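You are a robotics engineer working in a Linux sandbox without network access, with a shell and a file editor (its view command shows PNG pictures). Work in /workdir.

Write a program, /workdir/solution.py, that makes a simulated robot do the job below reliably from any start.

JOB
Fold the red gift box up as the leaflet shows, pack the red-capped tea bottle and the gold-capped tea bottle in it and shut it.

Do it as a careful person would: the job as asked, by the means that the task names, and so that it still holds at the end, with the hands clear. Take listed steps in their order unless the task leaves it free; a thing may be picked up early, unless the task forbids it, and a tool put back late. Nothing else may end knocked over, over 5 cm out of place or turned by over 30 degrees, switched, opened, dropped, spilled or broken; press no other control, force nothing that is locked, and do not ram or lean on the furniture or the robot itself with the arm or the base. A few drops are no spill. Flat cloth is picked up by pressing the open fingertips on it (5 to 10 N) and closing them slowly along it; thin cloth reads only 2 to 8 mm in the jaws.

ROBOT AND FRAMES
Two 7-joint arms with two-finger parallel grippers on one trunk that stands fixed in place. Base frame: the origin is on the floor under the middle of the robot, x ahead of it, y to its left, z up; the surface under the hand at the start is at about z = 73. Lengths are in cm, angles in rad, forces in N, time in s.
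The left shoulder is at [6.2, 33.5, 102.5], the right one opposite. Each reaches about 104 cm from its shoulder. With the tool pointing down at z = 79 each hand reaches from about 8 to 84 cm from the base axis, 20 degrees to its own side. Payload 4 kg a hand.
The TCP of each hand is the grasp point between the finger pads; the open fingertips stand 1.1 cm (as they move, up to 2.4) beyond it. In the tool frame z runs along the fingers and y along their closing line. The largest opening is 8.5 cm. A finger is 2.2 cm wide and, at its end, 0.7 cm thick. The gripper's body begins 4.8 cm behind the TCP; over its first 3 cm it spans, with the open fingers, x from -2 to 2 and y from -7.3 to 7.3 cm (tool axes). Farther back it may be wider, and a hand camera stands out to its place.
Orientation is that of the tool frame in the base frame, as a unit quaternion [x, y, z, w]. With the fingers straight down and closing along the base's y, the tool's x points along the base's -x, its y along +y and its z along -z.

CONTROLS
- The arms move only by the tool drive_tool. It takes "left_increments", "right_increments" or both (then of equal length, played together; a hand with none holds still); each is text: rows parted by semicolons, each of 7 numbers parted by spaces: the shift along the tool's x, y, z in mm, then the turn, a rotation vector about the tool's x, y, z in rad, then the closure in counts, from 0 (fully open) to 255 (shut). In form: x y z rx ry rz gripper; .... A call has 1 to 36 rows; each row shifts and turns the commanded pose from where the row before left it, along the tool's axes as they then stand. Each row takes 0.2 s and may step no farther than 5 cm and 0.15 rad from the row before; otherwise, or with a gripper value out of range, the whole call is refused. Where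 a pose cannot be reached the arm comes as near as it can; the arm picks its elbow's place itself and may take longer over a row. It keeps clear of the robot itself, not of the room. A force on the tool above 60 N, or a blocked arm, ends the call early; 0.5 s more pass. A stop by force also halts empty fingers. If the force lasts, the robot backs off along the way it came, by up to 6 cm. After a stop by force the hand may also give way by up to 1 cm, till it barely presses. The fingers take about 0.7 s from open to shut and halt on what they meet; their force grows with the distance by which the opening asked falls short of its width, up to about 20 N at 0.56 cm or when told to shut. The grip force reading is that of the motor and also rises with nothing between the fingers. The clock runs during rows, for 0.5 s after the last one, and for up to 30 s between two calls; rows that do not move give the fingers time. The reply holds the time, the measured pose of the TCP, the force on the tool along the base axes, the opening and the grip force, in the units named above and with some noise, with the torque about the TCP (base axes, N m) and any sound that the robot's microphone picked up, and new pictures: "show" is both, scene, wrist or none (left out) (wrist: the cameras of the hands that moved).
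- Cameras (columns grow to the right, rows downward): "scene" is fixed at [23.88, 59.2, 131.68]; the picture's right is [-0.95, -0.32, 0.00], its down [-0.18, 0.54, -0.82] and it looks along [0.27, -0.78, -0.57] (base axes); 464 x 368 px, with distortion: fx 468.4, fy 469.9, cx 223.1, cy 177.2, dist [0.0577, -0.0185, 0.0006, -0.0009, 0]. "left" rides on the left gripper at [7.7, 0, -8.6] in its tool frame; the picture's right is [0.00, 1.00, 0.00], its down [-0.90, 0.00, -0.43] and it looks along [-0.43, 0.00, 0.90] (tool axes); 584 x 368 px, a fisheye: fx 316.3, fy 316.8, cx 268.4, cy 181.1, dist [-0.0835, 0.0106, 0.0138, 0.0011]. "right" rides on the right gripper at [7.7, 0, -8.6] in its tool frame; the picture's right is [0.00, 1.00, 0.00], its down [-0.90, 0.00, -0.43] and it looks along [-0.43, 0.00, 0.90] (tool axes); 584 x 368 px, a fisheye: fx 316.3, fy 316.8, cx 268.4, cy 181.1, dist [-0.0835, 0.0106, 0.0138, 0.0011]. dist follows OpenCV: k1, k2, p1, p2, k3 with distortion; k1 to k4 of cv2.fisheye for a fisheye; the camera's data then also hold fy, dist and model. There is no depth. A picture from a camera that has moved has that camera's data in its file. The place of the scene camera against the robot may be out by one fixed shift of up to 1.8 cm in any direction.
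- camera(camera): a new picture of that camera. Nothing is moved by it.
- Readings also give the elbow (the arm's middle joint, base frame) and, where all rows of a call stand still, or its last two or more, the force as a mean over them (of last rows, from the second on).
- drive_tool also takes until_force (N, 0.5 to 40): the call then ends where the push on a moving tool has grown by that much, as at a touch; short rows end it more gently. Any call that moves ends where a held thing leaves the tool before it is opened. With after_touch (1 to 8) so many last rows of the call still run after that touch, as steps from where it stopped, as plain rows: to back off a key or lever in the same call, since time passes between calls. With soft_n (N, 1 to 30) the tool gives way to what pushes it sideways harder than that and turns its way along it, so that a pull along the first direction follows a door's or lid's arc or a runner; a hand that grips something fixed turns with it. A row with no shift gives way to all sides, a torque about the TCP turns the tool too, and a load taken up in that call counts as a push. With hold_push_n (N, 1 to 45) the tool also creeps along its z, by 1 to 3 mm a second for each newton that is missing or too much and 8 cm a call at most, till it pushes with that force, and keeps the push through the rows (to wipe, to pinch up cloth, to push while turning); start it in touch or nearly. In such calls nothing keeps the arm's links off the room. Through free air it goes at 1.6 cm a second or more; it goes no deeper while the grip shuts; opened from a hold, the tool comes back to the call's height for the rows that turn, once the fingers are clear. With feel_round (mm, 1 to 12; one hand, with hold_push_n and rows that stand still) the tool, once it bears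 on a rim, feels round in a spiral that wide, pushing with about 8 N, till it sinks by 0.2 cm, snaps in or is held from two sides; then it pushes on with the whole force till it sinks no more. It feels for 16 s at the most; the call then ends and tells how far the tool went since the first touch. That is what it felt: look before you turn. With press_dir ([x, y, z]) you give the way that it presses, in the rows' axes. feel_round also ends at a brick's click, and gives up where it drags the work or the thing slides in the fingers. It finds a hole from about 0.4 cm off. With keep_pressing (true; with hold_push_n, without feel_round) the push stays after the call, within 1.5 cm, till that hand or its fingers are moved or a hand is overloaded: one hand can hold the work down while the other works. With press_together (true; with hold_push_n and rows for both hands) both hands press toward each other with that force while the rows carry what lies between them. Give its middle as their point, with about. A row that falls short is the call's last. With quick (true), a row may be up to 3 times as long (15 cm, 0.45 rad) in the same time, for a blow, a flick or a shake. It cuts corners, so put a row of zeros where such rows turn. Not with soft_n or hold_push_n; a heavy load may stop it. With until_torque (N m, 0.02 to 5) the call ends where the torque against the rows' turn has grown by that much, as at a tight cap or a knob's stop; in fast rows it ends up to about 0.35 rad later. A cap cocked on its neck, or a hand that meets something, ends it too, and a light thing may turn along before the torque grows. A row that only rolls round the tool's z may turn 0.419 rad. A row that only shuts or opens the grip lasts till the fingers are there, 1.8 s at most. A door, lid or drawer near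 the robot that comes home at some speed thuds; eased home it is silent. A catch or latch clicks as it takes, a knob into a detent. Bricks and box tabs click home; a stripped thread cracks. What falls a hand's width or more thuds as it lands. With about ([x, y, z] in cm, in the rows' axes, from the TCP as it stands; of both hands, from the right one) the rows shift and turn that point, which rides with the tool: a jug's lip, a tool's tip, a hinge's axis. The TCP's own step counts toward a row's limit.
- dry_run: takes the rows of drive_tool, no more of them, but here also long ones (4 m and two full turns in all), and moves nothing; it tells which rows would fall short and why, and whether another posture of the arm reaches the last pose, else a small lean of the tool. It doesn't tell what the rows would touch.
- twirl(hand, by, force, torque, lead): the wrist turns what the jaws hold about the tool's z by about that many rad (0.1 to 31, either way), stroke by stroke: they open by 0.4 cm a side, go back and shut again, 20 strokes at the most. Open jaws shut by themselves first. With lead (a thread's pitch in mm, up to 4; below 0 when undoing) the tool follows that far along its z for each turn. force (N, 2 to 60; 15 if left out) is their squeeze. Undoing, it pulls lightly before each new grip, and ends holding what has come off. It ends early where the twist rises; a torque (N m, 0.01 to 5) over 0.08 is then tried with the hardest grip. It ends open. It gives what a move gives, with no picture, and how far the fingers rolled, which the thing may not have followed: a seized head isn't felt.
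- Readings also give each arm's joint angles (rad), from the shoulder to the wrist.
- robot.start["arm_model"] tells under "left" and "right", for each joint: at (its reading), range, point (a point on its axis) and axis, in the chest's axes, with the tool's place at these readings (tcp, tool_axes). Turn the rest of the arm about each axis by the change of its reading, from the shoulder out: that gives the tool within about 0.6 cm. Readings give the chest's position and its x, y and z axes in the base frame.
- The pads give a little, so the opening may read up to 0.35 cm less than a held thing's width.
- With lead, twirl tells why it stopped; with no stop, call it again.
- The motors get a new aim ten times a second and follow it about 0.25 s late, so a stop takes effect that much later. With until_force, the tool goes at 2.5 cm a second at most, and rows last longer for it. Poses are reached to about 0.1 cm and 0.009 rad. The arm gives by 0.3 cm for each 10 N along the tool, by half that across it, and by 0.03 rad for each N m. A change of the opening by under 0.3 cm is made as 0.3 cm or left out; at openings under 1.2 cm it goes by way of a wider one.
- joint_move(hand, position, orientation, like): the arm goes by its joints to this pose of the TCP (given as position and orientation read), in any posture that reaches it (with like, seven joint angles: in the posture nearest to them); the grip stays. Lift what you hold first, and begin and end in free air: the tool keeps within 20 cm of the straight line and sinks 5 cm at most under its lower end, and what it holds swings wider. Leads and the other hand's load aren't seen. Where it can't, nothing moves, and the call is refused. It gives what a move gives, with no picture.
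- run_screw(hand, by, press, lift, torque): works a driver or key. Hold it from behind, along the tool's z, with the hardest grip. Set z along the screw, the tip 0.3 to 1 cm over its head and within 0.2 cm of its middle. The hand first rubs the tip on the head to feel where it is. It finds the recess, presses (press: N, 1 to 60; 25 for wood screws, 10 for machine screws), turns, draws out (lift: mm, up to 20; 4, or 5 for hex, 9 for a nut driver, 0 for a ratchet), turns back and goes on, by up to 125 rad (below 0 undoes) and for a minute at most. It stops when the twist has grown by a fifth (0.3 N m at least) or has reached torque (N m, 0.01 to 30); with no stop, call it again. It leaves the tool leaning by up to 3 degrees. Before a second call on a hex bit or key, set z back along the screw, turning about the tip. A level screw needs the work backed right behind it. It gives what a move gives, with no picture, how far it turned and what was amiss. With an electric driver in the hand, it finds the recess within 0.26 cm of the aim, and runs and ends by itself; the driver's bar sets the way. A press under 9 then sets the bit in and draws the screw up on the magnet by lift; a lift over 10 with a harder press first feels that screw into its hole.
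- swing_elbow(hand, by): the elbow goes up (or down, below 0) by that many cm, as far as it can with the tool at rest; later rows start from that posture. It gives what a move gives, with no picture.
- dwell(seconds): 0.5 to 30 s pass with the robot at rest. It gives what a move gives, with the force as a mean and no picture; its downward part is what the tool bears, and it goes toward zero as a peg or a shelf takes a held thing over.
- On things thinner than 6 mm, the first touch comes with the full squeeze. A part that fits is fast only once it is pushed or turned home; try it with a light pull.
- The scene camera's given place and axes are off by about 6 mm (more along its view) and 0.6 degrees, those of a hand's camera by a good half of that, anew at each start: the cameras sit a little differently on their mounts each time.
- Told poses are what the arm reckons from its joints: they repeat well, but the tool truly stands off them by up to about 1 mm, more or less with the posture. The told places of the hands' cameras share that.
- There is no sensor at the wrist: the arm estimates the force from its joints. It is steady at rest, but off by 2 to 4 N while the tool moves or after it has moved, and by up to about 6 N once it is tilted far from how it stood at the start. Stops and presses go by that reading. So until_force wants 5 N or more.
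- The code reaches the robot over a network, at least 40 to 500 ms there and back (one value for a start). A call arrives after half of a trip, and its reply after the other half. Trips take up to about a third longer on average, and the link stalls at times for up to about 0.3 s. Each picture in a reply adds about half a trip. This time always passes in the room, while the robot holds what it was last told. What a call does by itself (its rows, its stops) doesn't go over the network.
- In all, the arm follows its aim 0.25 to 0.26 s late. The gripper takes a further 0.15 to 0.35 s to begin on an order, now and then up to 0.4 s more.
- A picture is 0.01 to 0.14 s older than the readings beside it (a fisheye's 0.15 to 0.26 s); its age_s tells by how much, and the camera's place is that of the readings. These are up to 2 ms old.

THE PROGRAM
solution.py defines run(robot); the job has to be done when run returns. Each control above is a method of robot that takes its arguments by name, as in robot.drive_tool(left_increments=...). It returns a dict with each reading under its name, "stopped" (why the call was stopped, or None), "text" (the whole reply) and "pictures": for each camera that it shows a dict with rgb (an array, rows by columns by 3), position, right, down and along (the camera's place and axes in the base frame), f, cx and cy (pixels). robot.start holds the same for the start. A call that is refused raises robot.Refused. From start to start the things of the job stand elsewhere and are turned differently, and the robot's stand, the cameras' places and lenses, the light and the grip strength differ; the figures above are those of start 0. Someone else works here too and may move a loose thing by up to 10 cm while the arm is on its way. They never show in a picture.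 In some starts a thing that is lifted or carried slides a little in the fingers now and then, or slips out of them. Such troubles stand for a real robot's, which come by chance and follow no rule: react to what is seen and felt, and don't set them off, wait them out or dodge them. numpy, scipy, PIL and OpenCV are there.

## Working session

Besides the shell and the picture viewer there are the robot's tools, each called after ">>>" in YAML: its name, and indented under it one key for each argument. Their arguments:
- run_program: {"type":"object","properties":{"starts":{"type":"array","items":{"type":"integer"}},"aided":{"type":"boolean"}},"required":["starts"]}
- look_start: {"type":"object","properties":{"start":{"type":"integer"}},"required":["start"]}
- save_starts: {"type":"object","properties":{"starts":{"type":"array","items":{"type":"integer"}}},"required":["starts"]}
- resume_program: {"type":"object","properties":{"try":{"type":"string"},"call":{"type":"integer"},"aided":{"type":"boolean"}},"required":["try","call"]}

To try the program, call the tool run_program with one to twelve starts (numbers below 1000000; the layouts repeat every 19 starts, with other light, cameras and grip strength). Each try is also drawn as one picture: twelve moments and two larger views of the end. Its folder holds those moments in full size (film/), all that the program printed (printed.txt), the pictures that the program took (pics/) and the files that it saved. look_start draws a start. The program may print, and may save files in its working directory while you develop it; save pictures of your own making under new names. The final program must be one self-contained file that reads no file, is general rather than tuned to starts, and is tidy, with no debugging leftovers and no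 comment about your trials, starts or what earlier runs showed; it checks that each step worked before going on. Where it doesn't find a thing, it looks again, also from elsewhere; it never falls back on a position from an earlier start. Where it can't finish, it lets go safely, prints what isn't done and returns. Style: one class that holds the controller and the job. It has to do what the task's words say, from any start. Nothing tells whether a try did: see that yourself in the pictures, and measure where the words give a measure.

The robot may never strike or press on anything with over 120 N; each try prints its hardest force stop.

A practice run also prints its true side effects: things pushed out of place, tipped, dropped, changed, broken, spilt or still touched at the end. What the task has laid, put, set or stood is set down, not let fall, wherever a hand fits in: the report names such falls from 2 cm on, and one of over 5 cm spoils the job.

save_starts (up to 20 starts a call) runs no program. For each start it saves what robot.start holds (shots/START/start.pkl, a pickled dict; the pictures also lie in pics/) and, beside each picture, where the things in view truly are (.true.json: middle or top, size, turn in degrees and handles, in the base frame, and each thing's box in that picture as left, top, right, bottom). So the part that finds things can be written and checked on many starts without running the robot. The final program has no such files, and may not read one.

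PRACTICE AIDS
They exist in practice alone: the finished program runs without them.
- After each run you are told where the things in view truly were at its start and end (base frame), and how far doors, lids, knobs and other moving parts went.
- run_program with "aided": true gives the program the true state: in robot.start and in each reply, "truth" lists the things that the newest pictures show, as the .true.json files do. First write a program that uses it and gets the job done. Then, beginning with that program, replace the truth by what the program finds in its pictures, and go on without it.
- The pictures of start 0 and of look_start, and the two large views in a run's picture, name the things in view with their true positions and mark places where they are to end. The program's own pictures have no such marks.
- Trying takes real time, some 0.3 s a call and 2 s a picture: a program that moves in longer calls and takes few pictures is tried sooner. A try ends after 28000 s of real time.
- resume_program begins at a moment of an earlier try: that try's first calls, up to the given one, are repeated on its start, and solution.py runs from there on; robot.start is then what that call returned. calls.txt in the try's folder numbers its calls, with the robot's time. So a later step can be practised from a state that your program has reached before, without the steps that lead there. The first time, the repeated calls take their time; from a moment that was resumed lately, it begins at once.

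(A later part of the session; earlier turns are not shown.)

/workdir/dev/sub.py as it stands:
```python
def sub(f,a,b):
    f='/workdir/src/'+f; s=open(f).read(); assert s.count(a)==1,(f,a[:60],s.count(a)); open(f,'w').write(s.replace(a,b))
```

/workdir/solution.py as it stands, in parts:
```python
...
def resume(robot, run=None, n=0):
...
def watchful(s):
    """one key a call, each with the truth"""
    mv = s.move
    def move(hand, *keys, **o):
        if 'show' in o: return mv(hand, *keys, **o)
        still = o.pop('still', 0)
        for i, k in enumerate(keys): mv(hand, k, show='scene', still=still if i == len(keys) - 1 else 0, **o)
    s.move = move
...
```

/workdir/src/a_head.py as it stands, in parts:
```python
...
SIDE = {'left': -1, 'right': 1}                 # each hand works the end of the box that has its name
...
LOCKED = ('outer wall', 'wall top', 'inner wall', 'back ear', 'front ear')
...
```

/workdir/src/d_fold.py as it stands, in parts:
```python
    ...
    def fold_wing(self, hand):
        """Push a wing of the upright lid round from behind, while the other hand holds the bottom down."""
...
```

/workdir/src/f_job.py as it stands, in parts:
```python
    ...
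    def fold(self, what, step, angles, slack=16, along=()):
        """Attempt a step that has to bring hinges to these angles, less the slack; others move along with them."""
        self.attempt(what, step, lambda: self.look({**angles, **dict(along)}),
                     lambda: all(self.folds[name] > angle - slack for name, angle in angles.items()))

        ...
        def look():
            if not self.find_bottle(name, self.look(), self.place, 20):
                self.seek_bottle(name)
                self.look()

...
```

```bash
cd /workdir && cat src/e_bottle.py src/r.py src/z_dev.py; cat /tmp/r.py; cat dev/mk.sh; ls runs | tail -8
```

```text
    # ------------------------------------------------------------------ the bottles

    def bottle_hand(self, name):
        return 'left' if self.bottles[name][1] > 0 else 'right'

    def lying(self, name):
        return self.bottles[name][2] > 45

    def to_box(self, spot):
        return (spot[:2] - self.place[:2]) @ rot(Z, self.place[2])[:2, :2]

    def in_box(self, spot):
        return np.all(np.abs(self.to_box(spot)) < [8, 5.5])

    def holds(self, hand, width=CAP_WIDTH):
        return abs(self.opening(hand) - width) < .5

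    def grip(self, hand, width=CAP_WIDTH):
        self.move(hand, gripping(self.goal[hand]))
        if not self.holds(hand, width):
            self.move(hand, gripping(self.goal[hand], width + 2))
            raise RuntimeError('the bottle is not between the fingers')

    def hover(self, hand, name, key):
        """Look at a bottle from a key over it, and follow it till it is seen twice in the same place."""
        for _ in range(4):
            before = self.bottles[name]
            self.move(hand, key(), still=1, show='wrist', exact=False)
            if not self.find_bottle(name, self.views(), before, 13) or self.bottles[name][2] != before[2]:
                break
            if np.linalg.norm((self.bottles[name] - before)[:2]) < 1.5:
                return
        raise RuntimeError('the bottle is not as it was seen')

    def carry(self, name, spot, height=LOW):
        """Take a standing bottle by its cap to a spot and set it down by touch, as it may slide in the fingers."""
        hand = self.bottle_hand(name)
        distance = np.linalg.norm(self.bottles[name][:2] - SHOULDER[hand])
        turn = aim(-90, lean(np.clip(1.5 * (distance - 55), 0, 45), 1, 0))

        def over(spot, level, opening=0):
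            floor = TABLE + BOARD * self.in_box(spot)
            return np.array([*spot[:2], floor + CAP_HEIGHT + .1 + level]) - .6 * turn[:, 2], turn, closure(opening)

        def bring(start, end):
            """Tells how high over the floor the hand came to rest."""
            self.move(hand, over(start, height), over(end, height), step=2.5, still=1, loaded=True)
            for level, step in ((LOW, .5), (0, .2)):
                if not self.readings['stopped']:
                    self.move(hand, over(end, level), step=step, still=1, loaded=True, until_force=8)
            return (self.goal[hand][0] - over(end, 0)[0])[2]

        self.hover(hand, name, lambda: over(self.bottles[name], 12, OPEN))
        start = self.bottles[name]
        self.move(hand, over(start, 5, OPEN), over(start, 0, OPEN), still=1)
        self.grip(hand)
        if height > LOW:
            self.watch(OTHER[hand])
        try:
            gap = bring(start, spot)
            if gap > 3:
                raise RuntimeError('something is under the bottle')
        except RuntimeError:
            if self.holds(hand):
                bring(self.goal[hand][0] + .6 * turn[:, 2], start)
            raise
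        if gap > height - .4:                                   # it has slid down, and its dragged foot trails behind
            self.move(hand, over(spot + 2.5 * unit(start[:2] - spot), gap), step=.5)
        self.move(hand, gripping(self.goal[hand], 6))
        self.move(hand, raised(self.goal[hand], 9))
        self.bottles[name] = np.array([*spot, 0, 0])

    def lay_down(self, name, v):
        """Tip a bottle that stands in the box over by its cap, till it lies along the box at v."""
        spot = self.to_box(self.bottles[name])

        def at(angle, opening=0., back=0.):
            late = np.clip((angle - 45) / 45, 0, 1)
            cap = [np.interp(angle, [0, 50, 90], [spot[0], -6.2, BOTTLE_HEIGHT / 2 - CAP_HEIGHT]),
                   spot[1] + late * (v - spot[1]),
                   BOARD + np.interp(angle, [0, 10, 80, 90], [0, .4, .4, 0])
                   + CAP_HEIGHT * np.cos(np.radians(angle)) + BOTTLE_RADIUS * np.sin(np.radians(angle))]
            turn = rot(Y, -angle) @ rot(Z, -15 * np.sign(v) * late) @ np.column_stack([Z, Y, -X])
            return gripping(self.key(cap + turn[:, 2] * (1 - back), turn, CAP_WIDTH), opening)

        self.move('right', raised(at(0, 6, 8), 8), at(0, 6, 8))
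        self.watch('left')
        self.move('right', at(0, 6), still=1)
        self.grip('right')
        self.move('right', *map(at, (*np.arange(7.5, 60, 7.5), *range(60, 91, 5))), step=1.2, turn=.1, still=1)
        self.move('right', at(90, 4.6), still=2)
        self.move('right', at(90, 4.6, 5), at(90, 4.6, 14), step=2)

    def stand_up(self, name):
        """Take a lying bottle round its middle, turn it upright in the air and set it down by touch at the side."""
        hand, spot = self.bottle_hand(name), self.parking_spot(name)

        def over(level, opening=0):
            x, y, _, heading = self.bottles[name]
            turn = aim(heading - 90) @ rot(Y, -12)
            return np.array([x, y, TABLE + BOTTLE_RADIUS + level]), turn, closure(opening)

        def upright(level):
            return np.array([*spot, TABLE + BOTTLE_HEIGHT / 2 + level]), aim(-90, lean(78, 1, 0)), closure(0)

        self.hover(hand, name, lambda: over(14, OPEN))
        self.move(hand, over(0, OPEN), still=1, exact=False)
        self.grip(hand, 2 * BOTTLE_RADIUS)
        self.move(hand, over(10), upright(6), upright(2.5), step=2.5, still=1, exact=False, loaded=True)
        self.move(hand, upright(-2), step=.3, exact=False, loaded=True, until_force=8)
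        self.move(hand, gripping(self.goal[hand], OPEN))
        self.move(hand, raised(self.goal[hand], 14))

def resume(robot, run=None, n=0):
    s = Dev(robot); s.robot.n = n
    for c in ('scene', 'left', 'right'): s.robot.camera(camera=c)
    s.attempt = lambda what, step, look, done, tries=2: GiftBoxPacker.attempt(s, what, step, look, done, min(tries, 2))
    s.place, s.folds = s.truth(); s.far = 80; s.near = 30; s.room = np.full(CELLS.shape[:2], 10.)
    if run:
        R = [r for r in pickle.load(open('/workdir/runs/%s/records.pkl' % run, 'rb'))]
        r = next(r for r in R if r['n'] > n); s.mounts, s.bottles, s.place, s.folds = r['mounts'], r['bottles'], r['place'], r['folds']
    for h in SIDE:
        if s.goal[h][2] > 238 and s.opening(h) < .5: s.goal[h] = (*s.goal[h][:2], 255)
    return s
def guarded(f):
    def run(robot):
        try: f(robot)
        except Exception as e: log(traceback.format_exc()[-300:]); _print('CRASH', repr(e)[:150])
    return run
def watchful(s):
    """one key a call, each with the truth"""
    mv = s.move
    def move(hand, *keys, **o):
        if 'show' in o: return mv(hand, *keys, **o)
        still = o.pop('still', 0)
        for i, k in enumerate(keys): mv(hand, k, show='scene', still=still if i == len(keys) - 1 else 0, **o)
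    s.move = move


import sys, pickle, traceback
np.set_printoptions(precision=2, suppress=True, linewidth=200)
SHORT = {'red gift box ': '', 'lid wing': 'wing', ' flap': ''}
ABBR = {'left ': 'L', 'right ': 'R', 'front ': 'f', 'back ': 'b', 'outer wall': 'out', 'inner wall': 'in', 'wall top': 'top'}
def log(*a):
    with open('log.txt', 'a') as f: _print(*a, file=f)
def abbr(n):
    for a, b in ABBR.items(): n = n.replace(a, b)
    return n
class Tap:
    """logs each call"""
    def __init__(s, robot): s.r = robot; s.start = robot.start; s.Refused = robot.Refused; s.n = 0; s.job = None; s.seen = {}; s.true = {}; s.take(robot.start)
    def take(s, r):
        for t in r.get('truth') or []:
            n = t['name']
            for a, b in SHORT.items(): n = n.replace(a, b)
            s.true[n] = t
    def changes(s):
        out = []
        for n, t in s.true.items():
            if 'now' in t and n in PANELS:
                if abs(t['now'] - s.seen.get(n, 0)) > 1.4: out.append('%s=%.0f' % (abbr(n), t['now'])); s.seen[n] = t['now']
            elif n == 'red gift box' or n.endswith('tea bottle'):
                x = np.array([*t['centre'], t['yaw'] / 5 if 'box' in n else 0, t['tilt'] / 5])
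                if np.abs(x - s.seen.get(n, 0)).max() > .15:
                    out.append('%s@%.1f,%.1f,%s%s' % ('' if 'box' in n else n[:3], *t['centre'][:2], '%.0f' % t['yaw'] if 'box' in n else '%.1f' % t['centre'][2], ' t%.0f' % t['tilt'] if t['tilt'] > .5 else '')); s.seen[n] = x
        return ' '.join(sorted(out))
    def call(s, name, **kw):
        where = [f for f in traceback.extract_stack()[:-2] if f.name not in ('play', 'drive', 'move', '<lambda>', 'astride', 'wait', 'note', 'grip')][-1]
        try: r = getattr(s.r, name)(**kw)
        except s.r.Refused as e: log('   ! refused', name, e); raise
        s.n += 1; s.take(r); s.clock = r.get('clock', getattr(s, 'clock', 0)); j = s.job; B = rot(Z, j.place[2]); parts = []
        for h in SIDE:
            if h + '_increments' in kw or kw.get('hand') == h:
                R = Rotation.from_quat(r[h + '_orientation']).as_matrix(); o = r[h + '_opening']
                tip = B.T @ (np.array(r[h + '_position']) + R[:, 2] * overhang(o) - j.to_base([0, 0, 0])); q = np.array(r[h + '_joint angles'])
                lim = np.array([3.05, 2.2, 3.05, 2.53, 3.05, 2.04, 3.05]) - np.abs(q)
                parts.append('%s(%.1f %.1f %.1f) F(%.0f %.0f %.0f)%s%s%s' % (h[0].upper(), *tip, *B.T @ r[h + '_contact_force'], ' o%.2f' % o if .1 < o < 8.3 else '', ' J%d=%.2f' % (lim.argmin() + 1, q[lim.argmin()]) if lim.min() < .2 else '', ' elb%.0f' % r[h + '_elbow'][2] if r[h + '_elbow'][2] < 100 else ''))
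        log('[%d %.0fs] %s:%d' % (s.n, r.get('clock', s.clock), where.name, where.lineno), *parts, '|', s.changes())
        for l in r['text'].split('\n'):
            if l.strip() and not l.startswith(('left_', 'right_', 'clock', 'chest', 'left joints allow', 'right joints allow', 'stops so far', 'hardest press')): log('   !', l[:250])
        return r
    def drive_tool(s, **kw): return s.call('drive_tool', **kw)
    def joint_move(s, **kw): return s.call('joint_move', **kw)
    def dwell(s, **kw): return s.call('dwell', **kw)
    def camera(s, **kw): return s.call('camera', **kw)
    def swing_elbow(s, **kw): return s.call('swing_elbow', **kw)
class Dev(GiftBoxPacker):
    def __init__(s, robot):
        super().__init__(Tap(robot)); s.robot.job = s; s.records = []
    def record(s, kind, **kw):
        s.records.append(dict(kind=kind, n=s.robot.n, hands=list(s.readings['pictures']), true=dict(s.robot.true), place=s.place.copy(), folds=dict(s.folds), mounts=dict(s.mounts), bottles=dict(s.bottles),
                              readings={k: v for k, v in s.readings.items() if k.endswith(('_position', '_orientation', '_opening'))}, **kw))
        with open('records.pkl', 'wb') as f: pickle.dump(s.records, f)
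    def truth(s):
        T = s.robot.true
        if 'red gift box' not in T: return s.place, s.folds
        b = T['red gift box']
        return np.array([*b['centre'][:2], b['yaw']], float), {n: T[n]['now'] if n in T and 'now' in T[n] else s.folds[n] for n in PANELS}
    def views(s):
        s.record('views'); return super().views()
    def locate(s, views, expected):
        s.record('look', expected=dict(expected)); super().locate(views, expected); p, f = s.truth(); e = s.place - p
        log('    V box %.1f,%.1f,%.1f err %.2f %.2f %.1f agree %.2f' % (*s.place, e[0], e[1], wrap(e[2]), s.agreement(views)), *['%s=%.0f(%.0f)' % (abbr(n), s.folds[n], f[n]) for n in PANELS if n in expected and len(expected) < 4 or abs(f[n] - s.folds[n]) > 10 or 'outer' in n and n in expected])
    def check_unmoved(s, views):
        score, state = s.fit_place(views, s.state())
        log('    V hover shift %.2f gain %.3f' % (np.linalg.norm(s.model(state) - s.model(s.state()), axis=1).mean(), score / max(s.match(views, s.state()), 1)))
        super().check_unmoved(views)
    def map_table(s, views):
        super().map_table(views); log('    V table', s.near, s.far, s.mounts)
    def fit_bottle(s, name, views, centre, reach, lying):
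        r = super().fit_bottle(name, views, centre, reach, lying); t = s.robot.true.get(name + '-capped tea bottle')
        log('    V bottle', name, '%.2f' % r[0], r[1], t and 'err %.2f' % np.linalg.norm(r[1][:2] - t['centre'][:2])); return r
_print = print
def print(*a): _print(*a); log('PRINT', *a)
def run(robot):
    job = Dev(robot)
    try: job.run()
    except Exception as e: log(traceback.format_exc()); _print('CRASH', repr(e)[:150])
    log('END', job.robot.changes())
@guarded
def run(robot):
    s = self = resume(robot, '085_start893', 148); s.far = 69.5
    for hand in ('right', 'left'):
        self.fold(f'fold the {hand} ears in', lambda: self.fold_ears(hand), {hand + ' back ear': 88, hand + ' front ear': 88})
    for hand, lock in (('right', self.lock_right_end), ('left', self.lock_left_end)):
        self.fold(f'raise the {hand} inner wall', lambda: self.raise_inner_wall(hand), {hand + ' inner wall': 59})
        self.fold(f'raise the {hand} outer wall', lambda: self.raise_outer_wall(hand), {hand + ' outer wall': 42, hand + ' inner wall': 94})
        square = [f'{hand} {name}' for name in LOCKED] + ['front wall', 'back wall']
        self.fold(f'lock the {hand} end', lock, {hand + ' outer wall': 90}, 10, dict.fromkeys(square, 90))
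#!/bin/bash
cd /workdir; cat src/[a-f]_*.py "$@" > solution.py; python3 -m py_compile solution.py && wc -l solution.py
079_start893
080_start893
081_start893
082_start893
083_start893
084_start893
085_start893
086_start893
```

```bash
cd /workdir && python3 - <<'E'
import sys; sys.path.insert(0,'dev')
from sub import sub
sub('f_job.py', """{hand + ' outer wall': 90}, 10, dict.fromkeys(square, 90))
""", """{hand + ' outer wall': 90}, 10, square)
            self.folds.update(square)
""")
sub('f_job.py', """square = [f'{hand} {name}' for name in LOCKED] + ['front wall', 'back wall']""", """square = dict.fromkeys([f'{hand} {name}' for name in LOCKED] + ['front wall', 'back wall'], 90)""")
E
tail -12 runs/086_start893/log.txt | cut -c1-220; tail -3 runs/086_start893/calls.txt | cut -c1-200
cat > /tmp/r.py <<'E'
@guarded
def run(robot):
    s = self = resume(robot, '086_start893', 357); s.far = 69.5
    for hand in SIDE: s.folds.update(dict.fromkeys([f'{hand} {name}' for name in LOCKED] + ['front wall', 'back wall'], 90))
    s.look()
    watchful(s)
    for hand in SIDE:
        self.fold(f'fold the {hand} wing in', lambda: self.fold_wing(hand), {hand + ' wing': 87})
    self.fold('fold the tuck in', self.fold_tuck, {'tuck': 85}, along={'lid': -62})
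E
dev/mk.sh src/z_dev.py src/r.py /tmp/r.py
```

```text
[348 897s] latch_wall:910 L(-9.2 0.5 2.0) F(-1 -0 5) o1.85 | @50.0,-0.2,-89
[349 900s] latch_wall:911 L(-9.0 0.4 1.8) F(-3 -6 38) o1.85 | Lin=90 Ltop=90
[350 903s] latch_wall:912 | 
[351 906s] latch_wall:915 L(-9.2 0.5 2.7) F(-2 -1 0) o4.03 | 
[352 907s] latch_wall:916 L(-9.3 -4.0 8.9) F(-1 -1 0) o4.03 J4=2.35 | 
[353 910s] latch_wall:917 L(-20.0 -4.1 17.9) F(-0 2 2) o4.03 J5=-3.00 | bwall=89
[354 912s] lock_left_end:934 R(9.2 -0.0 18.9) F(-1 2 1) | 
[355 915s] rise:339 L(-17.6 -4.6 31.4) F(-2 1 -0) J5=-2.97 R(17.5 2.6 32.3) F(-0 2 1) | 
[356 923s] straighten:346 L(-17.5 -4.3 31.6) F(-2 2 0) | 
[357 924s] straighten:346 R(17.6 2.6 32.4) F(-0 3 1) | 
[358 926s] take:574 L(-17.5 -4.3 31.6) F(-2 2 0) R(17.6 2.6 32.4) F(-0 3 1) | 
    V box 49.7,-0.2,270.9 err -0.25 0.01 -0.1 agree 0.79 Lout=88(90) Rtop=-2(87)
356 923.3 s joint_move
357 924.3 s joint_move
358 925.5 s drive_tool
1365 solution.py
```

>>> resume_program:
  try: "086_start893"
  call: 358
  aided: true

```text
start 893: the program ran to its end; ended at 1112 s after 104 calls; force stops 2, the hardest at 65 N; side effects: none; picture: runs/087_start893/film.png
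truly, at the start (base frame, cm): red gift box middle [31.9, -11.8, 73.1], turned -88.0 degrees; red-capped tea bottle middle [47.5, 17.4, 80.3], turned -165.0 degrees; red gift box inside top [32.3, -11.8, 73.3], turned -88.0 degrees; gold-capped tea bottle middle [58.3, -36.6, 80.3], turned 162.0 degrees; gold bottle cap middle [58.3, -36.6, 87.2], turned 162.0 degrees; red bottle cap middle [47.5, 17.4, 87.2], turned -165.0 degrees; red gift box left lid wing middle [51.6, -0.1, 73.1], turned to 0.0 degrees (shut 90.0, open 0.0); red gift box right back ear middle [42.3, -23.8, 73.1], turned to 0.0 degrees (shut 90.0, open 0.0); red gift box right lid wing middle [52.4, -22.1, 73.1], turned to 0.0 degrees (shut 90.0, open 0.0); red gift box right inner wall middle [32.7, -32.1, 73.1], turned to 0.0 degrees (shut 90.0, open 0.0); red gift box left back ear middle [41.4, 0.9, 73.1], turned to 0.0 degrees (shut 90.0, open 0.0); red gift box right wall top middle [32.5, -28.5, 73.1], turned to 0.0 degrees (shut 90.0, open 0.0); red gift box right outer wall middle [32.4, -24.8, 73.1], turned to 0.0 degrees (shut 90.0, open 0.0); red gift box left inner wall middle [31.1, 8.5, 73.1], turned to 0.0 degrees (shut 90.0, open 0.0); red gift box lid middle [51.8, -11.1, 73.1], turned to -0.0 degrees (shut 90.0, open 0.0); red gift box left wall top middle [31.3, 4.9, 73.1], turned to 0.0 degrees (shut 90.0, open 0.0)
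truly, at the end (base frame, cm): red gift box middle [51.0, -0.9, 73.1], turned -90.0 degrees; red-capped tea bottle middle [63.0, 45.1, 80.3], turned -165.0 degrees; red gift box inside top [51.4, -0.9, 73.3], turned -90.0 degrees; gold-capped tea bottle middle [62.8, -45.1, 80.3], turned 161.0 degrees; red gift box right lid wing middle [62.5, -9.6, 85.3], turned to 85.0 degrees (shut 90.0, open 0.0); red gift box left lid wing middle [62.4, 7.9, 85.3], turned to 84.4 degrees (shut 90.0, open 0.0); red gift box left wall top middle [51.0, 8.4, 79.8], turned to 91.7 degrees (shut 90.0, open 0.0); red gift box tuck flap middle [68.1, -0.8, 88.9], turned to 83.7 degrees (shut 90.0, open 0.0); red gift box right inner wall middle [51.1, -12.2, 79.4], turned to 87.2 degrees (shut 90.0, open 0.0); red gift box right wall top middle [51.1, -15.4, 78.2], turned to 32.8 degrees (shut 90.0, open 0.0); red gift box left outer wall middle [51.0, 8.7, 76.5], turned to 89.6 degrees (shut 90.0, open 0.0); red gift box left inner wall middle [51.0, 8.0, 76.5], turned to 87.7 degrees (shut 90.0, open 0.0); red gift box lid middle [63.6, -0.9, 83.0], turned to -60.1 degrees (shut 90.0, open 0.0); red gift box right back ear middle [54.8, -10.4, 76.4], turned to 86.1 degrees (shut 90.0, open 0.0); gold bottle cap middle [62.8, -45.1, 87.2], turned 161.0 degrees; red gift box right outer wall middle [51.1, -12.9, 75.5], turned to 45.1 degrees (shut 90.0, open 0.0)
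truly, parts that move: red gift box left lid wing turns from 90 (shut) to 0 (open) degrees: 0 at the start, 0 to 144.2 on the way, 84.4 at the end; red gift box right back ear turns from 90 (shut) to 0 (open) degrees: 0 at the start, 0 to 146.1 on the way, 86.1 at the end; red gift box right lid wing turns from 90 (shut) to 0 (open) degrees: 0 at the start, -2.7 to 145.8 on the way, 85 at the end; red gift box right inner wall turns from 90 (shut) to 0 (open) degrees: 0 at the start, 0 to 154.7 on the way, 87.2 at the end; red gift box left back ear turns from 90 (shut) to 0 (open) degrees: 0 at the start, 0 to 152.6 on the way, 89.6 at the end; red gift box right wall top turns from 90 (shut) to 0 (open) degrees: 0 at the start, 0 to 69.5 on the way, 32.8 at the end; red gift box right outer wall turns from 90 (shut) to 0 (open) degrees: 0 at the start, -0.1 to 90.5 on the way, 45.1 at the end; red gift box left inner wall turns from 90 (shut) to 0 (open) degrees: 0 at the start, 0 to 153.4 on the way, 87.7 at the end
While trying to fold the left wing in: stopped in row 4 (right hand): the force on the tool passed its limit at 60 N (the readings are from after the stop); the commanded pose is now the measured one.
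```

```bash
cd /workdir && cut -c1-200 runs/087_start893/log.txt | head -60; grep -n "Rtop\|Rout" runs/086_start893/log.txt | cut -c1-180 | tail -22
```

```text
[358 0s] resume:1335 | @50.8,-0.6,-90 Lfear=90 Lin=87 Lout=90 Ltop=93 Rbear=86 Rfear=86 Rin=84 Rout=49 Rtop=36 gol@62.8,-45.1,80.3 red@63.0,45.1,80.3
   ! taken
[359 0s] resume:1335 | 
   ! taken
[360 0s] resume:1335 | 
   ! taken
[361 925s] rise:339 L(-17.5 -4.4 31.5) F(-0 2 -1) R(17.6 2.6 32.4) F(-1 2 2) | 
[362 926s] straighten:346 L(-17.5 -4.3 31.5) F(-1 3 -0) | 
[363 927s] straighten:346 R(17.6 2.6 32.4) F(-1 2 1) | 
[364 928s] take:574 L(-17.5 -4.3 31.5) F(-1 2 -0) R(17.6 2.6 32.4) F(-1 2 1) | 
    V box 50.8,-0.7,270.2 err -0.04 -0.07 0.2 agree 0.68 Rout=92(49) Rtop=90(36)
[365 932s] approach:599 L(-19.0 10.0 20.1) F(-2 3 -1) R(6.0 -7.0 22.0) F(-0 2 -1) o6.07 | Lbear=90 fwall=88
    V hover shift 0.38 gain 1.012
[366 934s] hold:638 R(1.6 -0.4 12.6) F(-0 -0 -0) o6.07 | bwall=88
[367 936s] hold:638 R(1.6 -0.3 3.4) F(0 -1 2) o6.07 | Rin=87 Rtop=33
   ! stopped in row 4 (right hand): the force on the tool passed its limit at 60 N (the readings are from after the stop); the commanded pose is now the measured one
PRINT While trying to fold the left wing in: stopped in row 4 (right hand): the force on the tool passed its limit at 60 N (the readings are from after the stop); the commanded pose is now the measure
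[368 941s] withdraw:363 L(-19.0 10.0 20.1) F(-3 2 -2) R(1.7 -1.6 23.7) F(-1 1 0) o8.10 | 
[369 944s] rise:339 L(-17.4 -4.5 31.6) F(-2 2 -1) R(17.8 2.8 32.3) F(-2 2 2) | 
[370 945s] straighten:346 L(-17.5 -4.4 31.6) F(-2 2 -1) | 
[371 946s] straighten:346 R(17.6 2.7 32.4) F(1 3 2) | 
[372 947s] take:574 L(-17.5 -4.4 31.6) F(-2 2 -1) R(17.6 2.7 32.4) F(1 3 2) | 
    V box 50.7,-0.7,270.0 err -0.08 -0.07 -0.0 agree 0.74 Lwing=0(1) Rout=90(50) Rtop=90(33)
[373 950s] approach:599 L(-19.1 10.0 20.0) F(-2 3 -2) R(6.0 -7.0 22.0) F(-0 1 -1) o6.03 | 
    V hover shift 0.37 gain 1.007
[374 952s] hold:638 R(1.5 -0.4 12.7) F(-0 1 -1) o6.03 | 
[375 954s] hold:638 R(1.5 -0.5 2.2) F(0 1 -1) o6.03 | @50.8,-0.8,-90 Rin=90 Rout=45
[376 956s] hold:639 R(1.5 -0.4 0.6) F(5 -2 16) o6.25 | 
[377 958s] hold:639 R(1.4 -0.4 0.6) F(6 -5 29) o6.40 | 
[378 960s] fold_wing:951 L(-19.0 10.0 14.0) F(-2 3 -1) | 
[379 962s] fold_wing:951 L(-12.5 11.0 11.4) F(-2 4 -1) | 
[380 964s] fold_wing:952 L(-12.5 8.0 11.4) F(-2 4 -2) | Lwing=2
[381 965s] fold_wing:952 L(-12.6 6.1 11.3) F(-2 7 -2) | Lwing=14 bwall=91 lid=6
[382 966s] fold_wing:952 L(-12.6 5.2 11.2) F(-1 6 -1) | Lwing=22 lid=9
[383 968s] fold_wing:952 L(-12.3 4.4 11.1) F(-2 5 -1) | Lwing=34
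[384 969s] fold_wing:952 L(-11.6 3.6 11.1) F(-3 6 -1) | Lwing=48
[385 970s] fold_wing:952 L(-10.6 3.0 11.2) F(-4 4 -1) | Lwing=66 lid=6
[386 971s] fold_wing:952 L(-9.5 2.8 11.4) F(-4 3 -1) | Lwing=81 lid=4
[387 973s] fold_wing:952 L(-8.5 2.9 11.5) F(-5 2 -2) | Lwing=95 lid=2
[388 974s] fold_wing:952 L(-7.6 3.2 11.6) F(-5 2 -1) | Lwing=112 lid=1
[389 975s] fold_wing:952 L(-6.6 3.7 11.7) F(-4 1 -1) | Lwing=130 lid=-1
[390 976s] fold_wing:952 L(-5.8 4.4 11.7) F(-4 -1 0) | Lwing=144 bwall=88 lid=-3
[391 983s] fold_wing:953 | 
[392 985s] fold_wing:954 L(-6.8 3.6 11.6) F(-3 2 -0) | Lwing=123
[393 986s] fold_wing:954 L(-8.0 3.0 11.5) F(-2 2 -2) | Lwing=102 lid=-1
[394 988s] fold_wing:954 L(-9.2 2.8 11.3) F(-2 3 -2) | Lwing=85
[395 990s] fold_wing:954 L(-12.0 3.2 11.3) F(-2 4 -3) | 
[396 992s] fold_wing:954 L(-19.1 9.9 14.0) F(-2 3 -3) | 
[397 993s] fold_wing:955 R(1.6 -0.4 2.7) F(0 2 -1) o6.03 | 
   ! stopped in row 1 (right hand): the held thing left the tool; the commanded pose is now the measured one
[398 994s] fold_wing:955 R(1.5 -0.4 2.7) F(0 3 -1) o6.03 | 
[399 996s] fold_wing:955 R(1.5 -0.4 14.6) F(-0 0 -2) o6.03 | 
[400 999s] rise:339 L(-17.4 -4.5 31.6) F(-2 1 -1) R(17.6 2.8 32.4) F(-1 2 2) | 
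[401 1000s] straighten:346 L(-17.5 -4.4 31.6) F(-1 1 -2) | 
[402 1002s] straighten:346 R(17.5 2.8 32.4) F(-1 3 0) | 
[403 1003s] take:574 L(-17.5 -4.4 31.6) F(-1 1 -2) R(17.5 2.8 32.4) F(-1 3 1) | 
    V box 51.0,-0.9,270.0 err 0.16 -0.11 0.0 agree 0.79 Lwing=88(84) Rout=90(45) Rtop=90(32)
[404 1006s] approach:599 L(-6.0 -6.9 22.0) F(-0 -1 -1) o6.07 R(19.0 10.0 19.9) F(-1 4 2) | 
    V hover shift 0.37 gain 1.012
[405 1008s] hold:638 L(-1.5 -0.3 12.6) F(-1 0 2) o6.07 | 
109:[240 645s] roll_wall:887 R(7.3 -0.4 6.2) F(-1 4 2) o6.10 | Rin=92 Rout=90 Rtop=3
111:[242 648s] roll_wall:887 R(7.6 0.0 4.8) F(-2 3 1) o4.44 J4=2.34 | Rin=121 Rtop=5
112:[243 650s] roll_wall:887 R(8.1 0.2 4.2) F(-1 2 0) o3.48 J4=2.36 | Rin=136 Rtop=7
113:[244 651s] roll_wall:887 R(8.3 0.3 3.9) F(-2 -0 3) o2.74 | Rbear=90 Rin=141 Rtop=10
114:[245 653s] roll_wall:887 R(8.5 0.3 3.7) F(-5 -0 6) o2.07 | Rin=135 Rtop=25
115:[246 655s] roll_wall:890 R(9.1 0.4 3.3) F(-3 0 5) o1.04 | @49.9,0.1,-90 Rin=126 Rtop=51
116:[247 657s] roll_wall:891 R(9.1 0.4 3.2) F(-0 -4 20) o0.93 | Rin=122 Rtop=57
118:[249 660s] latch_wall:901 R(9.3 0.5 2.3) F(0 -0 7) o1.81 | @50.0,-0.3,-90 Rtop=50 bwall=85 fwall=85
119:[250 662s] latch_wall:902 R(9.4 0.5 2.3) F(1 -0 9) o1.15 | Rtop=56
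120:[251 664s] latch_wall:904 R(9.4 0.6 2.2) F(3 -4 25) o1.07 | Rin=120 Rtop=58
121:[252 666s] latch_wall:904 R(9.4 0.6 2.1) F(5 -6 35) o1.04 | Rin=113 Rtop=66
122:[253 667s] latch_wall:904 R(9.4 0.6 2.1) F(6 -6 39) o1.07 | Rin=110 Rtop=68 bwall=84
128:[259 679s] latch_wall:901 R(9.3 0.7 2.2) F(-0 3 2) o1.78 | @49.9,-0.2,-89 Rtop=63 fwall=83
132:[262 684s] latch_wall:904 R(9.2 0.7 2.1) F(4 1 22) o1.00 | Rin=114 Rtop=66
133:[263 686s] latch_wall:904 R(9.2 0.6 2.0) F(5 -3 32) o1.00 | Rin=108 Rtop=72
134:[264 688s] latch_wall:904 R(9.2 0.7 2.0) F(6 -3 36) o1.04 | Rin=100 Rtop=80
136:[265 692s] latch_wall:907 | Rin=95 Rtop=86 bwall=88 fwall=88
139:[268 697s] latch_wall:911 R(9.0 0.4 1.8) F(5 -5 32) o1.78 | Rin=92 Rtop=88
149:    V box 49.8,-0.1,271.1 err 0.03 -0.03 0.1 agree 0.79 Rout=93(90) Rtop=-2(88)
176:    V box 49.9,-0.2,270.5 err 0.15 -0.02 0.5 agree 0.87 Lin=65(59) Rtop=-2(88)
197:    V box 49.8,-0.2,270.5 err -0.05 -0.09 0.5 agree 0.76 Lout=43(43) Lin=93(92) Rtop=-2(87)
240:    V box 49.7,-0.2,270.9 err -0.25 0.01 -0.1 agree 0.79 Lout=88(90) Rtop=-2(87)
```

View /workdir/runs/087_start893/film.png

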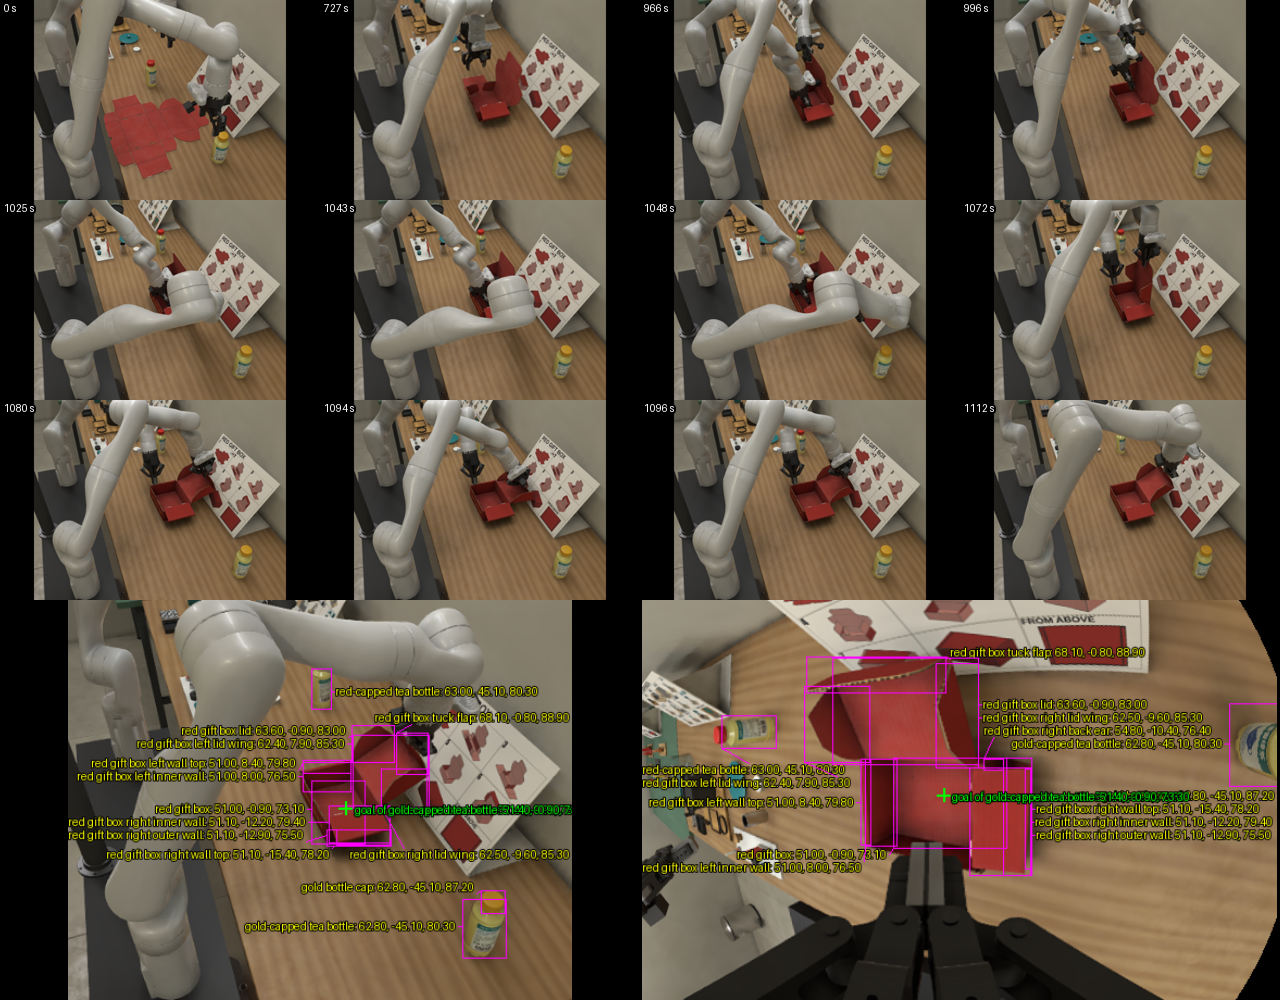

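```bash
cd /workdir && sed -n 92,150p runs/086_start893/log.txt | cut -c1-170; sed -n '/fold_tuck/,$p' runs/087_start893/log.txt | cut -c1-150 | head -50
```

```text
[226 608s] straighten:346 R(17.6 2.8 32.4) F(-0 3 1) | 
[227 610s] take:574 L(-17.3 -4.5 31.5) F(-1 1 -2) R(17.6 2.8 32.4) F(-0 3 1) | 
    V box 49.7,-0.0,269.7 err -0.01 -0.01 -0.3 agree 0.82 Rout=41(42) Rin=104(91)
[228 614s] approach:599 L(-18.0 -2.0 19.9) F(-1 3 -2) o6.29 R(6.0 -14.0 16.0) F(-0 3 1) J4=2.33 | 
    V hover shift 0.00 gain 1.000
[229 617s] brace_walls:855 L(-7.1 3.2 9.1) F(-2 3 -2) o6.29 | 
[230 621s] brace_walls:856 L(-7.0 0.4 7.4) F(-3 2 9) o6.33 J7=2.85 | @49.9,0.1,-91 Rbear=88 bwall=92
[231 623s] brace_walls:857 R(-6.0 -11.0 3.5) F(0 3 2) | 
[232 626s] brace_walls:858 R(-5.9 -7.6 5.5) F(0 1 1) | fwall=91
[233 628s] brace_walls:859 L(-6.9 0.5 6.9) F(-0 6 15) o6.33 J7=3.05 | 
[234 631s] brace_walls:860 R(6.1 -13.9 16.0) F(-2 0 1) | 
[235 634s] rise:339 R(17.6 2.9 32.4) F(1 3 0) | 
[236 636s] straighten:346 R(17.6 2.8 32.4) F(-0 3 1) | 
[237 637s] take:574 R(17.6 2.8 32.4) F(-0 3 1) | 
    V box 50.0,-0.1,269.3 err 0.10 -0.23 0.3 agree 0.82
[238 641s] roll_wall:882 R(10.8 0.5 7.2) F(0 1 1) | Rout=43
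[239 643s] roll_wall:884 R(7.0 -0.7 7.6) F(4 3 2) | Rfear=89 Rin=87 Rout=83 Rtop=1 Rwing=-2
[240 645s] roll_wall:887 R(7.3 -0.4 6.2) F(-1 4 2) o6.10 | Rin=92 Rout=90 Rtop=3
[241 647s] roll_wall:887 R(7.3 -0.1 5.4) F(1 3 1) o5.33 | Rin=107
[242 648s] roll_wall:887 R(7.6 0.0 4.8) F(-2 3 1) o4.44 J4=2.34 | Rin=121 Rtop=5
[243 650s] roll_wall:887 R(8.1 0.2 4.2) F(-1 2 0) o3.48 J4=2.36 | Rin=136 Rtop=7
[244 651s] roll_wall:887 R(8.3 0.3 3.9) F(-2 -0 3) o2.74 | Rbear=90 Rin=141 Rtop=10
[245 653s] roll_wall:887 R(8.5 0.3 3.7) F(-5 -0 6) o2.07 | Rin=135 Rtop=25
[246 655s] roll_wall:890 R(9.1 0.4 3.3) F(-3 0 5) o1.04 | @49.9,0.1,-90 Rin=126 Rtop=51
[247 657s] roll_wall:891 R(9.1 0.4 3.2) F(-0 -4 20) o0.93 | Rin=122 Rtop=57
[248 658s] lock_right_end:923 L(-7.2 -0.1 10.3) F(-2 3 -3) o6.29 J7=3.00 | Lbear=87 Lfear=86
[249 660s] latch_wall:901 R(9.3 0.5 2.3) F(0 -0 7) o1.81 | @50.0,-0.3,-90 Rtop=50 bwall=85 fwall=85
[250 662s] latch_wall:902 R(9.4 0.5 2.3) F(1 -0 9) o1.15 | Rtop=56
[251 664s] latch_wall:904 R(9.4 0.6 2.2) F(3 -4 25) o1.07 | Rin=120 Rtop=58
[252 666s] latch_wall:904 R(9.4 0.6 2.1) F(5 -6 35) o1.04 | Rin=113 Rtop=66
[253 667s] latch_wall:904 R(9.4 0.6 2.1) F(6 -6 39) o1.07 | Rin=110 Rtop=68 bwall=84
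[254 669s] latch_wall:904 R(9.3 0.6 2.0) F(6 -7 44) o1.07 | 
[255 670s] latch_wall:904 R(9.3 0.6 2.0) F(7 -7 48) o1.07 | 
[256 672s] latch_wall:904 R(9.3 0.6 2.0) F(8 -8 52) o1.07 | 
[257 676s] latch_wall:907 | 
[258 677s] latch_wall:908 R(9.3 0.6 2.1) F(1 2 3) o1.00 | @49.9,-0.2,-89 t1 Rin=111
[259 679s] latch_wall:901 R(9.3 0.7 2.2) F(-0 3 2) o1.78 | @49.9,-0.2,-89 Rtop=63 fwall=83
[260 682s] latch_wall:902 R(9.4 0.7 2.2) F(-2 2 -1) o1.00 | Rin=117
   ! stopped in row 4 (right hand): the held thing left the tool; the commanded pose is now the measured one
[261 683s] latch_wall:902 R(9.3 0.6 2.2) F(1 4 4) o1.00 | 
[262 684s] latch_wall:904 R(9.2 0.7 2.1) F(4 1 22) o1.00 | Rin=114 Rtop=66
[263 686s] latch_wall:904 R(9.2 0.6 2.0) F(5 -3 32) o1.00 | Rin=108 Rtop=72
[264 688s] latch_wall:904 R(9.2 0.7 2.0) F(6 -3 36) o1.04 | Rin=100 Rtop=80
   ! heard: click, click
[265 692s] latch_wall:907 | Rin=95 Rtop=86 bwall=88 fwall=88
[266 693s] latch_wall:908 R(9.2 0.5 2.0) F(0 2 1) o1.04 | @49.8,0.0,-89 t1
[267 695s] latch_wall:910 R(9.2 0.5 2.0) F(0 3 -0) o1.78 | @49.7,-0.1,-89
[268 697s] latch_wall:911 R(9.0 0.4 1.8) F(5 -5 32) o1.78 | Rin=92 Rtop=88
[269 701s] latch_wall:912 | 
[270 704s] latch_wall:915 R(9.2 0.5 2.7) F(-0 1 -3) o3.96 | 
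[271 705s] latch_wall:916 R(9.3 -4.0 8.9) F(-0 2 -1) o3.96 | 
[272 708s] latch_wall:917 R(20.0 -3.9 18.0) F(-0 2 1) o3.96 | 
[273 710s] lock_right_end:925 L(-18.1 -2.4 20.1) F(-1 3 -2) o6.29 | 
[274 713s] rise:339 L(-17.2 -4.7 31.5) F(-1 2 -0) R(17.7 2.9 32.4) F(-1 1 0) | 
[275 714s] straighten:346 L(-17.3 -4.7 31.6) F(-1 2 -1) | 
[276 724s] straighten:346 R(17.7 3.0 32.4) F(-0 2 1) | 
[277 725s] take:574 L(-17.3 -4.7 31.6) F(-1 2 -1) R(17.7 3.0 32.4) F(-0 3 1) | 
    V box 49.8,-0.1,271.1 err 0.03 -0.03 0.1 agree 0.79 Rout=93(90) Rtop=-2(88)
[278 732s] approach:599 L(-26.9 -0.0 16.0) F(-0 1 1) R(-10.0 -2.0 16.0) F(0 0 0) o7.07 | 
[436 1065s] fold_tuck:970 L(-9.6 -4.5 8.5) F(-3 2 0) | 
[437 1067s] fold_tuck:971 L(-9.5 -4.5 6.9) F(-3 -2 17) | 
[438 1069s] fold_tuck:972 R(0.0 6.7 22.5) F(-0 0 -1) o4.96 | 
[439 1070s] pinch:659 R(0.0 6.7 22.2) F(-1 1 -0) o0.33 | lid=1
[440 1072s] fold_tuck:974 R(0.0 6.6 22.2) F(-2 1 -5) o0.33 | 
[441 1073s] fold_tuck:974 R(0.0 9.2 22.0) F(-2 -5 0) o0.30 | @51.1,-0.9,-89 bwall=85 lid=-4 tuck=12
[442 1074s] fold_tuck:974 R(-0.1 11.6 21.3) F(-1 -5 1) o0.33 | lid=-15 tuck=26
[443 1076s] fold_tuck:974 R(-0.1 13.9 20.1) F(1 -5 1) o0.33 | lid=-27 tuck=42
[444 1077s] fold_tuck:974 R(-0.1 15.9 18.3) F(-1 -1 3) o0.33 | lid=-39 tuck=59
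[445 1079s] fold_tuck:974 R(-0.0 17.5 16.1) F(-4 2 6) o0.33 | lid=-52 tuck=76
[446 1080s] fold_tuck:974 R(0.1 18.5 13.5) F(-1 3 4) o0.30 | @51.1,-0.9,-90 lid=-65 tuck=92
[447 1082s] fold_tuck:974 R(0.2 18.9 10.6) F(-1 3 2) o0.30 | bwall=87 lid=-79 tuck=109
[448 1083s] fold_tuck:974 R(0.2 18.7 7.7) F(1 5 2) o0.30 | lid=-93 tuck=125
[449 1085s] fold_tuck:974 R(0.2 17.9 4.9) F(1 3 4) o0.30 | Rin=87 bwall=89 lid=-106 tuck=141
[450 1092s] fold_tuck:975 | 
[451 1092s] fold_tuck:976 R(0.3 17.8 4.7) F(1 3 2) o0.30 | 
[452 1094s] fold_tuck:976 R(0.2 18.4 7.4) F(2 2 -1) o0.30 | lid=-96 tuck=128
[453 1095s] fold_tuck:976 R(0.0 18.5 10.1) F(2 1 -2) o0.30 | lid=-85 tuck=114
[454 1096s] fold_tuck:976 R(0.1 18.1 12.8) F(1 2 -2) o0.30 | lid=-72 tuck=98
[455 1098s] fold_tuck:976 R(0.1 17.2 15.4) F(-1 -0 -1) o0.30 | lid=-60 tuck=84
[456 1099s] fold_tuck:977 R(-0.0 17.2 15.4) F(-0 1 -1) o4.00 | 
[457 1101s] fold_tuck:978 L(-9.7 -4.5 17.0) F(-1 2 -1) R(0.0 13.6 24.0) F(-0 2 -1) o4.00 | 
[458 1104s] rise:339 L(-17.5 -0.7 31.6) F(-2 1 -1) R(17.6 6.5 32.5) F(-0 3 -1) | 
[459 1109s] straighten:346 L(-17.4 -0.6 31.6) F(-2 2 -1) | 
[460 1111s] straighten:346 R(17.6 6.4 32.4) F(-1 2 1) | 
[461 1112s] take:574 L(-17.4 -0.6 31.6) F(-2 2 -2) R(17.6 6.4 32.4) F(-1 2 1) | 
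    V box 51.1,-1.0,270.1 err 0.14 -0.08 0.1 agree 0.64 lid=-60(-60) tuck=85(84) Rout=87(45) Rtop=90(33)
```

```bash
cd /workdir && for d in runs/077_*; do echo -n "$d "; grep -c "latch_wall:.*o1.8\|latch_wall:.*o1.7" $d/log.txt; done; cat dev/sum.py; dev/mk.sh src/z_dev.py
```

```text
runs/077_start753 3
runs/077_start773 4
runs/077_start793 2
runs/077_start813 2
runs/077_start833 2
runs/077_start853 3
runs/077_start873 4
runs/077_start893 3
runs/077_start913 3
runs/077_start935 2
runs/077_start955 4
runs/077_start978 2
import sys,glob,re,collections
for d in sorted(glob.glob('/workdir/runs/%s*'%sys.argv[1]),key=lambda d:int(d.split('start')[-1])):
    L=open(d+'/log.txt').read().split('\n'); st=collections.Counter(); last=None; st2={}
    for l in L:
        m=re.match(r'\[(\d+) (\d+)s\] (\w+):(\d+)',l)
        if m: st[m[3]]+=1; last=m
        for k,v in re.findall(r'(\w+)=(-?\d+)\b',l.split('|')[-1]): st2[k]=v
    short=[(L[i-1].split(']')[0][1:].split()[0],L[i-1].split('] ')[1].split()[0],re.sub(r' \(1 is at the shoulder\)| at its end|row \d+: ','',l.split('(',1)[1])[:60]) for i,l in enumerate(L) if 'out of reach' in l and '] ' in L[i-1]]
    print(d.split('/')[-1],L[0][:14] if 'TUCK' in L[0]+L[1] else '',last[1],'calls',last[2]+'s','prise',st['prise']//6,'latch',st['latch_wall'],'lid',st2.get('lid'),'tuck',st2.get('tuck'),'tops',st2.get('Ltop'),st2.get('Rtop'),'short',len(short),short[:3])
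    for l in open(d+'/printed.txt').read().split('\n')[:6]:
        if l: print('      ',l[:200])
1332 solution.py
```

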